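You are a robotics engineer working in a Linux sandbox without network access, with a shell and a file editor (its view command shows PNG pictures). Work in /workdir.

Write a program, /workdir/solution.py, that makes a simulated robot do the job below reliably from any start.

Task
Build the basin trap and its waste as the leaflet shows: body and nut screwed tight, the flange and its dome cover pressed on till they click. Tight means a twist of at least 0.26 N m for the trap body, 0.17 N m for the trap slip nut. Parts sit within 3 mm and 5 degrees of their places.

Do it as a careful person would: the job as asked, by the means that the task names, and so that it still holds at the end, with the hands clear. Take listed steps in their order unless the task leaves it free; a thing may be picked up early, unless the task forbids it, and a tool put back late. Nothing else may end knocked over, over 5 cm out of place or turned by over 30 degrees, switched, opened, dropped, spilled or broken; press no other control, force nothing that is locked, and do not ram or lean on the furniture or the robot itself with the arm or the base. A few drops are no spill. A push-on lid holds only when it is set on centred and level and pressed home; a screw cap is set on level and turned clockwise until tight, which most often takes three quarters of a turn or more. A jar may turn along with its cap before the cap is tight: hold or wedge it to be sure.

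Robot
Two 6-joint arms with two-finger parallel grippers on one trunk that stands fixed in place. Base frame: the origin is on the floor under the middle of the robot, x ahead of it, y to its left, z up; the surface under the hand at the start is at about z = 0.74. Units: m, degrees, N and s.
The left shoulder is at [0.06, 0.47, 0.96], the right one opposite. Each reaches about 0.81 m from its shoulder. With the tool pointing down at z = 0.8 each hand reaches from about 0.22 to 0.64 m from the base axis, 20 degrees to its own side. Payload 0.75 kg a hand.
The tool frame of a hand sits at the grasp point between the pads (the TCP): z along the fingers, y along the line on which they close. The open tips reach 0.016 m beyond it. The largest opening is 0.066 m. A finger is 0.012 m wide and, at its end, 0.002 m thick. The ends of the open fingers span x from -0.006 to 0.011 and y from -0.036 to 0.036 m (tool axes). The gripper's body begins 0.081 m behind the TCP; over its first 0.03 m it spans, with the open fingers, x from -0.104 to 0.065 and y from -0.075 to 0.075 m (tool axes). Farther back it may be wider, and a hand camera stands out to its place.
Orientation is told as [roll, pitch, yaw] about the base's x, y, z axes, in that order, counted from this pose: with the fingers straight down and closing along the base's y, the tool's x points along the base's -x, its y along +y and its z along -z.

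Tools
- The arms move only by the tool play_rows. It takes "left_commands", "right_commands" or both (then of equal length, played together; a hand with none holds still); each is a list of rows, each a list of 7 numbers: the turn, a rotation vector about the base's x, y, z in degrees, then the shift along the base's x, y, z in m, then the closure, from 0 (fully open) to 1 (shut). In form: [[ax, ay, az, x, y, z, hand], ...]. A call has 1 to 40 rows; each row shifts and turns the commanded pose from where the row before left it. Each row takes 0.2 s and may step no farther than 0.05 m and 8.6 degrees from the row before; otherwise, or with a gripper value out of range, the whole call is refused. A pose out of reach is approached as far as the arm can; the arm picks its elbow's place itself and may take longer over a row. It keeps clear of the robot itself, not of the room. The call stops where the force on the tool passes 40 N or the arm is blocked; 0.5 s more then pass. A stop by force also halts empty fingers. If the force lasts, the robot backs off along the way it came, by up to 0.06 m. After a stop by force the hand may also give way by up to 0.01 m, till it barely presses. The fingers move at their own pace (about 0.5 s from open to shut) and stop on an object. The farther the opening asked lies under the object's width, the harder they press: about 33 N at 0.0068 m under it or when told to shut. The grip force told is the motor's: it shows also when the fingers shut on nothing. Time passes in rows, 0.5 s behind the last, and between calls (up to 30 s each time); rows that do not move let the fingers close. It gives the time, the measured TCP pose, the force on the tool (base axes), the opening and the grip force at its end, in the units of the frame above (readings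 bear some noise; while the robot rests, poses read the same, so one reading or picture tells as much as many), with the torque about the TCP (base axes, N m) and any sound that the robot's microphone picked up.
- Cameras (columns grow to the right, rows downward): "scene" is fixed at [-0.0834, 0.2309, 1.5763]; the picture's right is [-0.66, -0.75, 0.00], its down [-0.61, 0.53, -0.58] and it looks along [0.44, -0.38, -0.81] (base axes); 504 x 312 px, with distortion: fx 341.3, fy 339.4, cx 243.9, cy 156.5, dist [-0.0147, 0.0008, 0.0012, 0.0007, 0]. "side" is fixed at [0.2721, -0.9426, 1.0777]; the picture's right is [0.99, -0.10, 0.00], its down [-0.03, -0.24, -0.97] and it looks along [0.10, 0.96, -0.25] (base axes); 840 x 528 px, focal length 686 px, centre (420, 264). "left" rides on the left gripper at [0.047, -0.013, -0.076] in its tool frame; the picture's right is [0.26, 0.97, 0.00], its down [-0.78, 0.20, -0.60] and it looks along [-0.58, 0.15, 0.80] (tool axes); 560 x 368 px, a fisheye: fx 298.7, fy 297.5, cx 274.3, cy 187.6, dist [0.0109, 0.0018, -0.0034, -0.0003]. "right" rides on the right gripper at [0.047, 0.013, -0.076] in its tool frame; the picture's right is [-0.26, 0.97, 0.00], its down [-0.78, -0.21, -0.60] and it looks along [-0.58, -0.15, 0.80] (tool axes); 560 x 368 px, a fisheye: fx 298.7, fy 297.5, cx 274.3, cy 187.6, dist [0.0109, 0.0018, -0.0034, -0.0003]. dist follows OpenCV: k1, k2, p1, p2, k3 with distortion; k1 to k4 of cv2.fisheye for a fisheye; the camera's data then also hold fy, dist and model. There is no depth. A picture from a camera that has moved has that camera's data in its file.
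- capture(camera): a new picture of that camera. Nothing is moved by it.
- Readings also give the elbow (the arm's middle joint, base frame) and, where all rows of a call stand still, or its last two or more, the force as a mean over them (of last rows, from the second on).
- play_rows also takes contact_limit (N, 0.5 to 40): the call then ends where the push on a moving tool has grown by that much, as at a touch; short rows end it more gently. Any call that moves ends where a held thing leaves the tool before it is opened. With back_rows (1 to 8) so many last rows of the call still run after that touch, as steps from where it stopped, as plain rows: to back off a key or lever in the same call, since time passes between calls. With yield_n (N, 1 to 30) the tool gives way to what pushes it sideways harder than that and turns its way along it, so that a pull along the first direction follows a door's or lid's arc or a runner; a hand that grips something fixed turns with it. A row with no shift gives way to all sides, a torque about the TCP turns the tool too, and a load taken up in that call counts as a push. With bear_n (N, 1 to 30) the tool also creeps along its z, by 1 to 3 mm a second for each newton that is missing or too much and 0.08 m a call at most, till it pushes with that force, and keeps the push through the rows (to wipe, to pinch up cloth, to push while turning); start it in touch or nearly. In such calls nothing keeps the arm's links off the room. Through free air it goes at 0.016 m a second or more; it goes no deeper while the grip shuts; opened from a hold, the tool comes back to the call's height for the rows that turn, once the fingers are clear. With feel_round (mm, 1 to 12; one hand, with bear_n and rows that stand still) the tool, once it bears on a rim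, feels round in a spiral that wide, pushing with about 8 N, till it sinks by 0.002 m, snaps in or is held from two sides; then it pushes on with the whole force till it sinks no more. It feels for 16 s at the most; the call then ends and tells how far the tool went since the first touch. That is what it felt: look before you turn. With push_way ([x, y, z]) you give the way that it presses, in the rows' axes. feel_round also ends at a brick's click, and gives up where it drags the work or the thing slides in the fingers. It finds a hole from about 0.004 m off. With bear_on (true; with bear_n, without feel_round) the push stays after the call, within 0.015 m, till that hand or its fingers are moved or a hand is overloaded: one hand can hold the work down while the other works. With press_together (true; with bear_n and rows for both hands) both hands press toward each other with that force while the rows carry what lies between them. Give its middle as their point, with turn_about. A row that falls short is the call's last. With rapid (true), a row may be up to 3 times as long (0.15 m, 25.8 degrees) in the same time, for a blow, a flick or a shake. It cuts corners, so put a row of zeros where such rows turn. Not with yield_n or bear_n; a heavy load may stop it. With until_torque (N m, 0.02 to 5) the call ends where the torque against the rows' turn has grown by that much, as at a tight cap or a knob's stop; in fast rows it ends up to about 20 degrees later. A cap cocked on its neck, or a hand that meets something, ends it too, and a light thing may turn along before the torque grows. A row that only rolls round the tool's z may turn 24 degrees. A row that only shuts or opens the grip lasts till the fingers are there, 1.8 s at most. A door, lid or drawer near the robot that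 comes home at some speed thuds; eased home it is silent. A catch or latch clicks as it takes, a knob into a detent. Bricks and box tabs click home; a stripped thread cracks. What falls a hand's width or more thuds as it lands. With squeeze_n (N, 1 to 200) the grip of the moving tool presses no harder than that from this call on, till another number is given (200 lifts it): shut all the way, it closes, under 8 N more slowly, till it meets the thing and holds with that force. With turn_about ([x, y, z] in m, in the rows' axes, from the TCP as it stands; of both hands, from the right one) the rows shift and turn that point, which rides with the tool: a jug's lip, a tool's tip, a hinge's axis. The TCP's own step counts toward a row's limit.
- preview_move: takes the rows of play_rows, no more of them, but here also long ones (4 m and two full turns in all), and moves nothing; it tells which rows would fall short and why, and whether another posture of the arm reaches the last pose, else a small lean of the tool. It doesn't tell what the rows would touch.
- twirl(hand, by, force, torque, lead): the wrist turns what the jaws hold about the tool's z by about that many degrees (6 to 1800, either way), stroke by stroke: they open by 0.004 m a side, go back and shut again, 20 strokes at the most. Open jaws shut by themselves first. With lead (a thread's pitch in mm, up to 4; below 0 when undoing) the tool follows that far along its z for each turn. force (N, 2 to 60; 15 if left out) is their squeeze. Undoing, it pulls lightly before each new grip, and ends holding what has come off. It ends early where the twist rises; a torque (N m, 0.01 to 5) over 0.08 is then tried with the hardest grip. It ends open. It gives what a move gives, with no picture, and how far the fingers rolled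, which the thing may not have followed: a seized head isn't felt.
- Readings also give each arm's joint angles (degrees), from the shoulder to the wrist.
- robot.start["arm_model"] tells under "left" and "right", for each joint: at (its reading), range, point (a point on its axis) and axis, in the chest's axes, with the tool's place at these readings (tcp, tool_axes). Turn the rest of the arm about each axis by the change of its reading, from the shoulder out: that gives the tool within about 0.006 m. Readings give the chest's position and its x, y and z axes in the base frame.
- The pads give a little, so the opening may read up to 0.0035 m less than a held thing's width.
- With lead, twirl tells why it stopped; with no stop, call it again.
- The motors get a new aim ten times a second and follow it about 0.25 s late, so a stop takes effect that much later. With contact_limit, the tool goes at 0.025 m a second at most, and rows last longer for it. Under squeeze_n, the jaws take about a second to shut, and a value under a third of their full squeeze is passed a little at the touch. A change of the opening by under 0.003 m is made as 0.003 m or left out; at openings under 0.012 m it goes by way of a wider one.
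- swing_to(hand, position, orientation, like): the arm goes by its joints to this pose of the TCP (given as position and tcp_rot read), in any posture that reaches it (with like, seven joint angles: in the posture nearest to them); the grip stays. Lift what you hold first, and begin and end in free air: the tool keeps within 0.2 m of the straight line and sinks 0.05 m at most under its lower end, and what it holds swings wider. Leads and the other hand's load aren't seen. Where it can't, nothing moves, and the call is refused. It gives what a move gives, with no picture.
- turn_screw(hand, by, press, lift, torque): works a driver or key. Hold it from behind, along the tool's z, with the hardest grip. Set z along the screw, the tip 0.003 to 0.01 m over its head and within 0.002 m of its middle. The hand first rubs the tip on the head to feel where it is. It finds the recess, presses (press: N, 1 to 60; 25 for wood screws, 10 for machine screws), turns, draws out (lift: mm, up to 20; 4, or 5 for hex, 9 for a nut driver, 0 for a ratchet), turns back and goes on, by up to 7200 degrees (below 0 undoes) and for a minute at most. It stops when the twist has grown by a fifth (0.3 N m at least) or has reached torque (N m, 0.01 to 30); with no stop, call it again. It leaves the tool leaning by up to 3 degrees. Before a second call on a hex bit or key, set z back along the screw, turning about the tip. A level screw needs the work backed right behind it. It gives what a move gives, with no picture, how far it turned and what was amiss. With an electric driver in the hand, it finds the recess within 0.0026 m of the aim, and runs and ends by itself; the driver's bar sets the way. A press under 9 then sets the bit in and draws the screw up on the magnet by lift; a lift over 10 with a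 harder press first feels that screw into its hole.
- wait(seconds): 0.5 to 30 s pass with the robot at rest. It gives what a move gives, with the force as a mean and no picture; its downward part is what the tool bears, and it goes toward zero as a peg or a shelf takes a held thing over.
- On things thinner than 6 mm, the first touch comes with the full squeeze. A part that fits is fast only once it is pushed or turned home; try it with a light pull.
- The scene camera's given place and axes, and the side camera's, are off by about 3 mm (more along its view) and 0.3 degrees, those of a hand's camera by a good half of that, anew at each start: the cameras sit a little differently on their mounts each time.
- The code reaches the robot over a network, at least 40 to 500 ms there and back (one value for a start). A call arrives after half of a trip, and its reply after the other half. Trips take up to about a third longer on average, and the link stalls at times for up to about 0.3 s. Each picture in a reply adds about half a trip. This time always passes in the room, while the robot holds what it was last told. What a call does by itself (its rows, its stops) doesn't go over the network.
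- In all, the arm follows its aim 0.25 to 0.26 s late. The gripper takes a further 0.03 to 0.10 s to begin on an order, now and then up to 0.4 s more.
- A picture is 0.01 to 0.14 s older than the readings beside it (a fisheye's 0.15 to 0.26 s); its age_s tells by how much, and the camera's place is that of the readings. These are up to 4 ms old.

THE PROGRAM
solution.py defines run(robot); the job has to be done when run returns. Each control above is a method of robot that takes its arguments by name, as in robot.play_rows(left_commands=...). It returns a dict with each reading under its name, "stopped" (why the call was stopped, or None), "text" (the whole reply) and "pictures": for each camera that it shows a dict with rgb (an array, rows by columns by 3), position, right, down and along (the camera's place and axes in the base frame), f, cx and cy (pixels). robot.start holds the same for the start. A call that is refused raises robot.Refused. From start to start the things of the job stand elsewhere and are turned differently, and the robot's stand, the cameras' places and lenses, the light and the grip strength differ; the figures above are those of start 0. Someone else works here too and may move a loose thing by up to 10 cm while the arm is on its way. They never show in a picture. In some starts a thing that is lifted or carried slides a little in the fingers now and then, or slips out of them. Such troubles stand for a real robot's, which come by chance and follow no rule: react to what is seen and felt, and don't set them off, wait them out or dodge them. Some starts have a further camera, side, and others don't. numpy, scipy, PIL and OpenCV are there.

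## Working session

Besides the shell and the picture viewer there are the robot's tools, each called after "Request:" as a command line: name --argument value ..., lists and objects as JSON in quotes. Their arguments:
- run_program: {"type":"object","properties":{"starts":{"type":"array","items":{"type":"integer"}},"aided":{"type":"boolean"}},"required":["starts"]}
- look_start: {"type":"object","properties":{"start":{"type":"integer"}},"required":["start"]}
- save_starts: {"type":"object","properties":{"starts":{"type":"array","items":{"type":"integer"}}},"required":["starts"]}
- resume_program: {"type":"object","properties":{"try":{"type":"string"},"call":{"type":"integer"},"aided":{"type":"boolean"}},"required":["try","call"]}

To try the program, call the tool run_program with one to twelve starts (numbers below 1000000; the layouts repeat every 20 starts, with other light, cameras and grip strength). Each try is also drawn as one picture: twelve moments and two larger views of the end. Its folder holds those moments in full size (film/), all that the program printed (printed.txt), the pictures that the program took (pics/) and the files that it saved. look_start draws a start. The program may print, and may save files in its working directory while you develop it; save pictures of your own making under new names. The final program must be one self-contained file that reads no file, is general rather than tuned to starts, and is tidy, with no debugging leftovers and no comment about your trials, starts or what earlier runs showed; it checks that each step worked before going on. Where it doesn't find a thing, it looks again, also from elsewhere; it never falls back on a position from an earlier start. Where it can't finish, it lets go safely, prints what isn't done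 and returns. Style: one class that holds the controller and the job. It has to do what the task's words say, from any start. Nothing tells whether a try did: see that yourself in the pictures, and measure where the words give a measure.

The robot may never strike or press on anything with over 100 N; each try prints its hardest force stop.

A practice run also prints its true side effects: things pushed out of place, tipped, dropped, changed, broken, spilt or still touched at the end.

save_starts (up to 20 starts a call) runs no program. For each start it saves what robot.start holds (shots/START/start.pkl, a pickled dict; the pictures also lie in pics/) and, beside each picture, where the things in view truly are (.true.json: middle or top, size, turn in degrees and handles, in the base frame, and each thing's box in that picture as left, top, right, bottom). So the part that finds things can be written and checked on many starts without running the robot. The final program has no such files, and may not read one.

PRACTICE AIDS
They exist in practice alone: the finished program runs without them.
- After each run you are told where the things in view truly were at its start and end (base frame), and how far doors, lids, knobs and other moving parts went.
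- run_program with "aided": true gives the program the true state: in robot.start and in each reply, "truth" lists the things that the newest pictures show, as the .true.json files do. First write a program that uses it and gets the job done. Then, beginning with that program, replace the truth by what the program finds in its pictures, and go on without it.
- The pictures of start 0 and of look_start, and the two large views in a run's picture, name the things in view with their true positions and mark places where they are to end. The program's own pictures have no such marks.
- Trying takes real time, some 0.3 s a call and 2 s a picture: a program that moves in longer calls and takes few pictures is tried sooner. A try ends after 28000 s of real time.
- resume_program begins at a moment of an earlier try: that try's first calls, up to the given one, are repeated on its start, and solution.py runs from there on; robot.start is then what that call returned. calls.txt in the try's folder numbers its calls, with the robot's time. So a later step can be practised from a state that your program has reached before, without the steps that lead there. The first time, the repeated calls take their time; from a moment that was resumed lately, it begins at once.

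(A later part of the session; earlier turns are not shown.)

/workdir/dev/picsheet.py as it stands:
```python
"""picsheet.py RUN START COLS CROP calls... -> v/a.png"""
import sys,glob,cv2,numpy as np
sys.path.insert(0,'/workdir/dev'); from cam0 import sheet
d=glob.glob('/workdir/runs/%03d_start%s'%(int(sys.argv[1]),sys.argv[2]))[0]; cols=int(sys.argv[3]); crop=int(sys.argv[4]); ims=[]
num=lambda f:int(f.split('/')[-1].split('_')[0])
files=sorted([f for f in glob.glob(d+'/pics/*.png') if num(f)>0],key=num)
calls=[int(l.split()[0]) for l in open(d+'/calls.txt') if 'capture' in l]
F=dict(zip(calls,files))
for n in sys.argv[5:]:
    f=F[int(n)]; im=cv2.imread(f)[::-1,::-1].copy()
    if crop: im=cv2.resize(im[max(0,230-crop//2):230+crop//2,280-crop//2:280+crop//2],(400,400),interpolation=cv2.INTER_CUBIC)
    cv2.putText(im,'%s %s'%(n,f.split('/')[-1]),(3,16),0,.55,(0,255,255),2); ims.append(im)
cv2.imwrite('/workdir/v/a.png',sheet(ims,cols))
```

View /workdir/runs/072_start285/film.png

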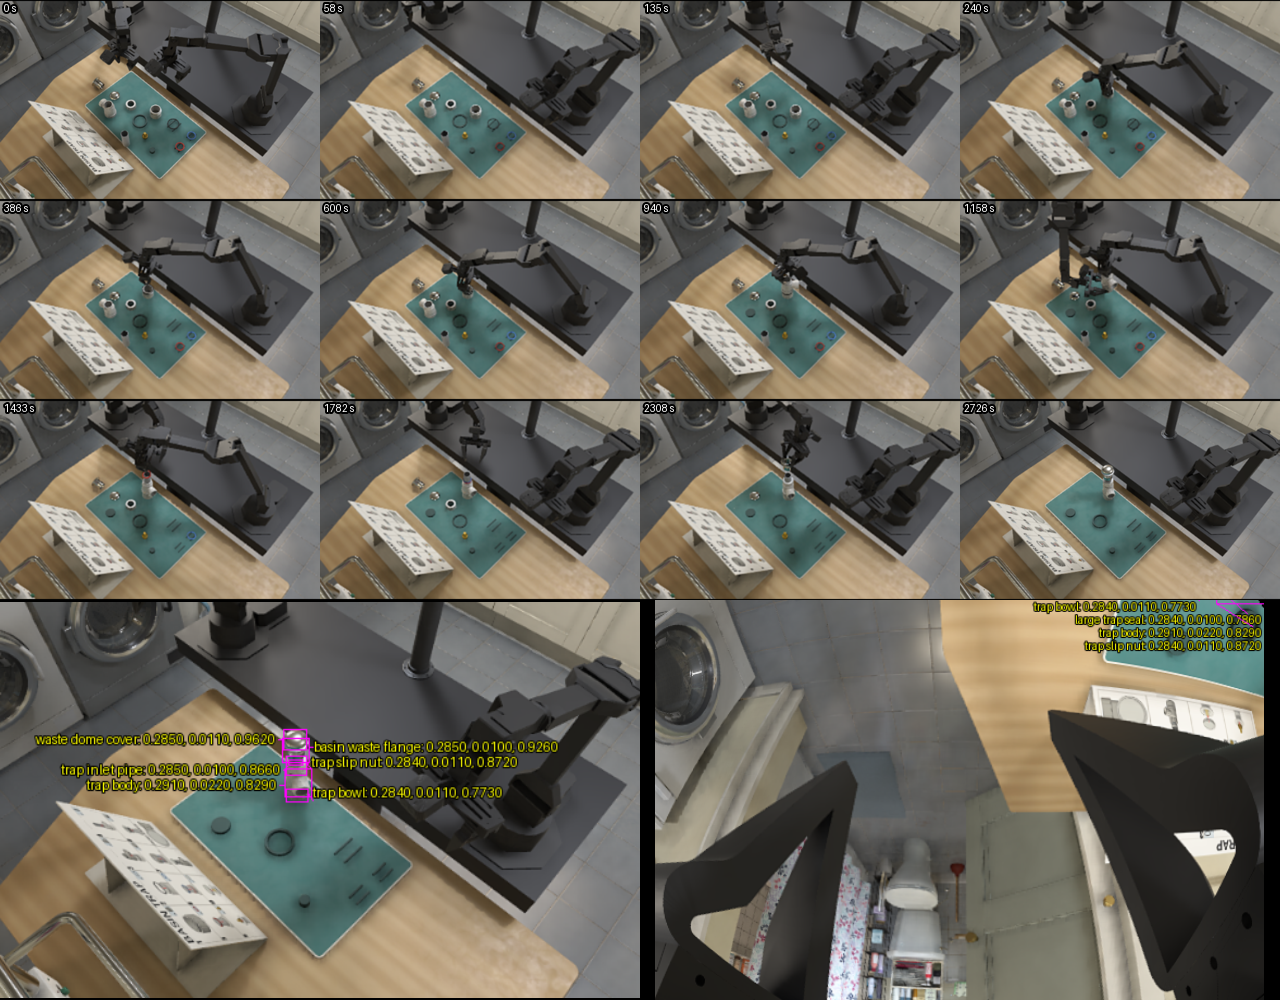

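View /workdir/runs/072_start276/film.png

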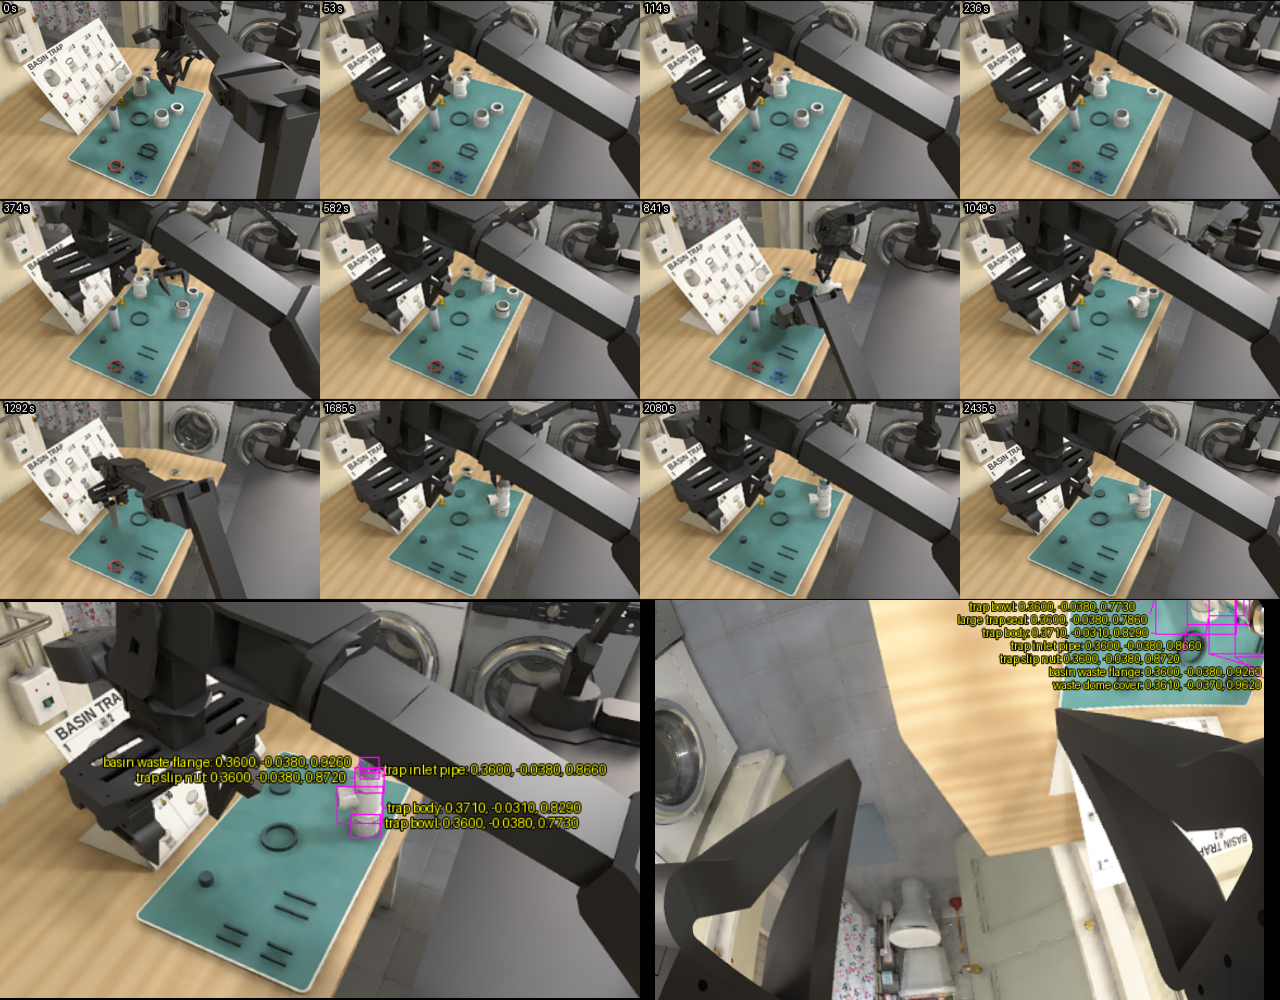

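View /workdir/runs/072_start286/film.png

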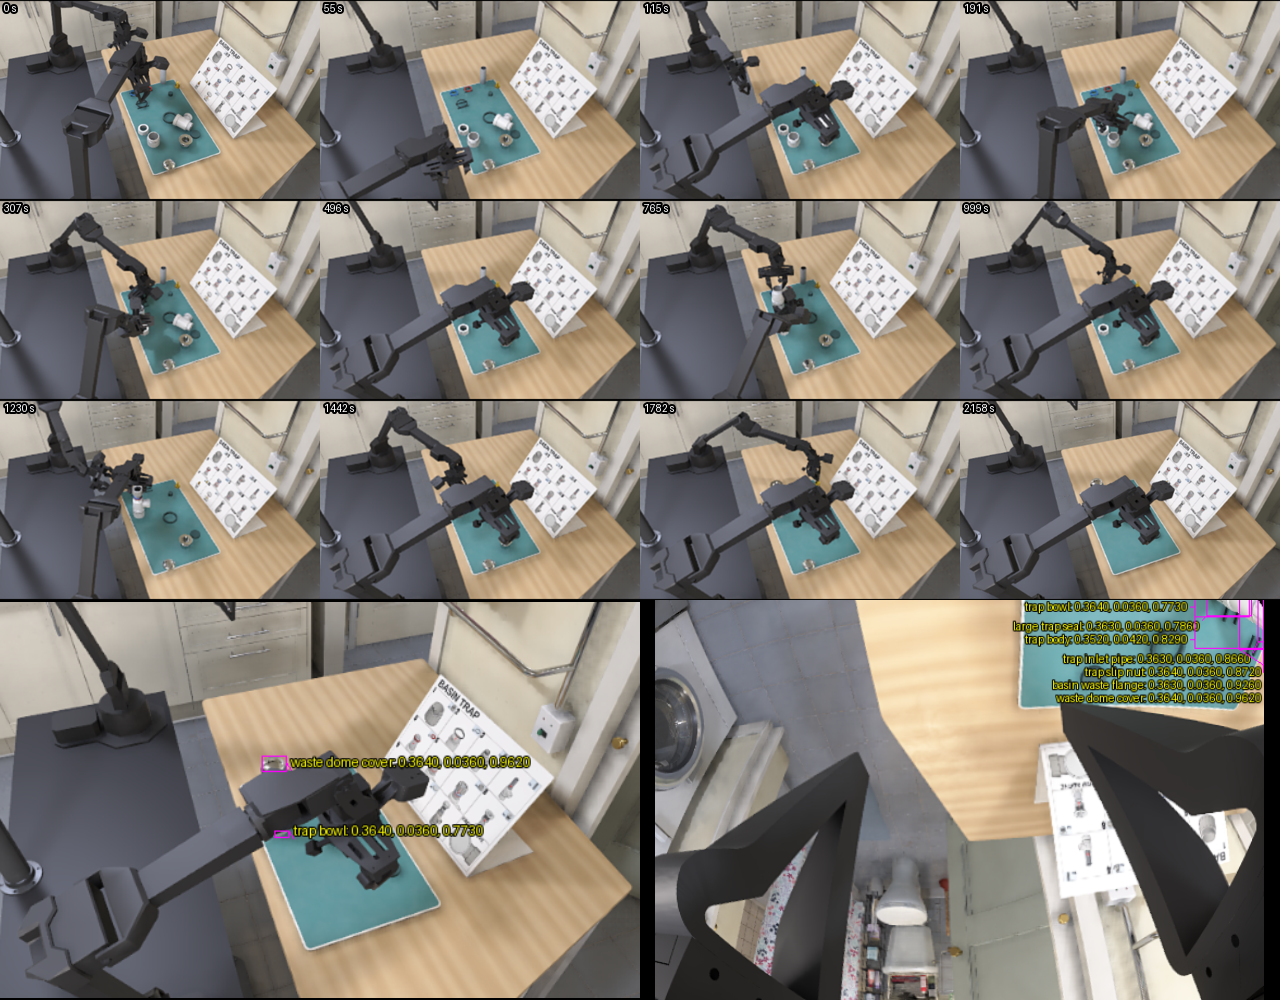

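```bash
cd /workdir && A=$(awk '$4=="capture" && $2>1370 && $2<1700 {print $1}' runs/072_start285/calls.txt | tr '\n' ' '); echo $A; B=$(awk '$4=="capture" && $2>1130 && $2<1420 {print $1}' runs/071_start273/calls.txt | tr '\n' ' '); echo $B; python dev/picsheet.py 72 285 7 260 $(echo $A | cut -d' ' -f1-28) && python -c "
import cv2;i=cv2.imread('/workdir/v/a.png');cv2.imwrite('/workdir/v/w285.png',cv2.resize(i,None,fx=.55,fy=.55,interpolation=cv2.INTER_AREA))" && python dev/picsheet.py 71 273 7 260 $(echo $B | cut -d' ' -f1-28) && python -c "
import cv2;i=cv2.imread('/workdir/v/a.png');cv2.imwrite('/workdir/v/w273.png',cv2.resize(i,None,fx=.55,fy=.55,interpolation=cv2.INTER_AREA))"
```

```text
580 583 584 585 590 591 601 602 607 609 622 624 626 628 630 632 636 638 640 642 644 646 650 653 657 661 672 675 676 677 679 680 687 688 693 695 703
554 556 569 571 573 575 577 579 583 585 587 589 591 593 597 600 602 604 607 624 626 633
```

View /workdir/v/w285.png

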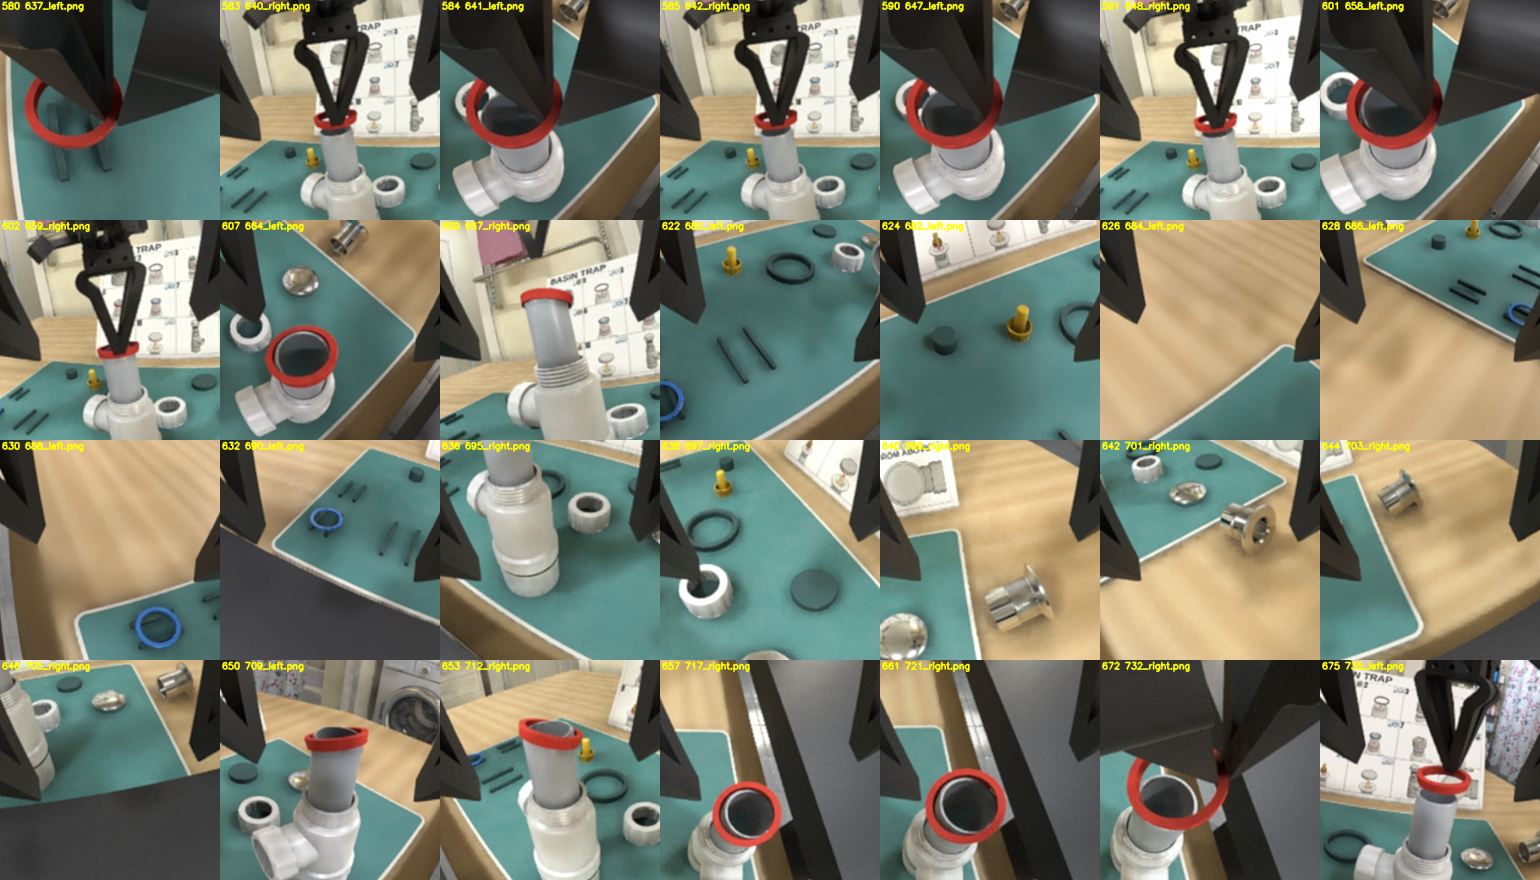

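View /workdir/v/w273.png

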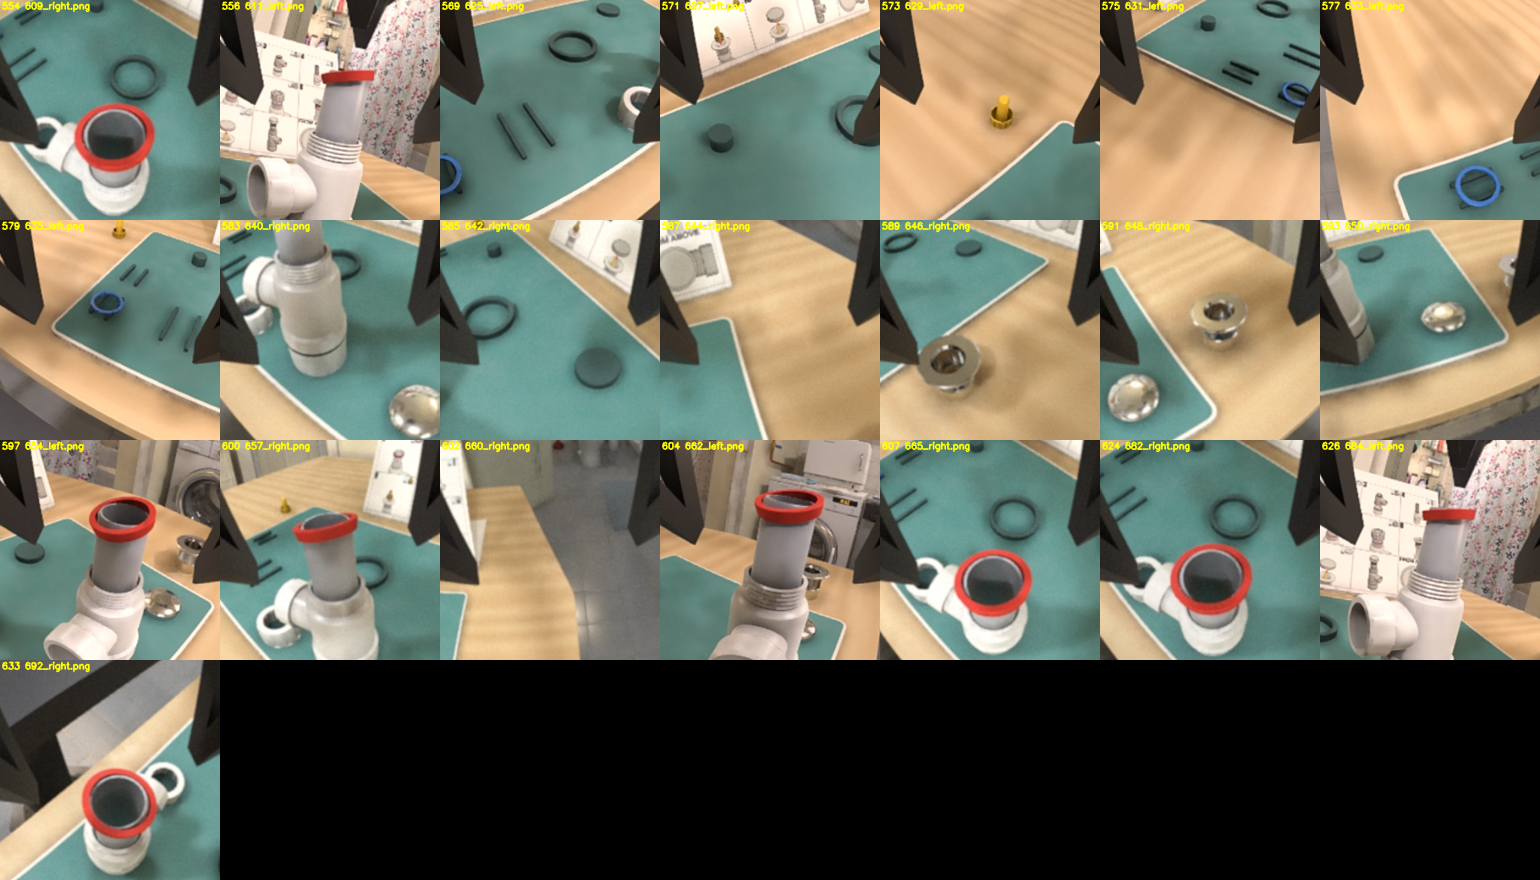

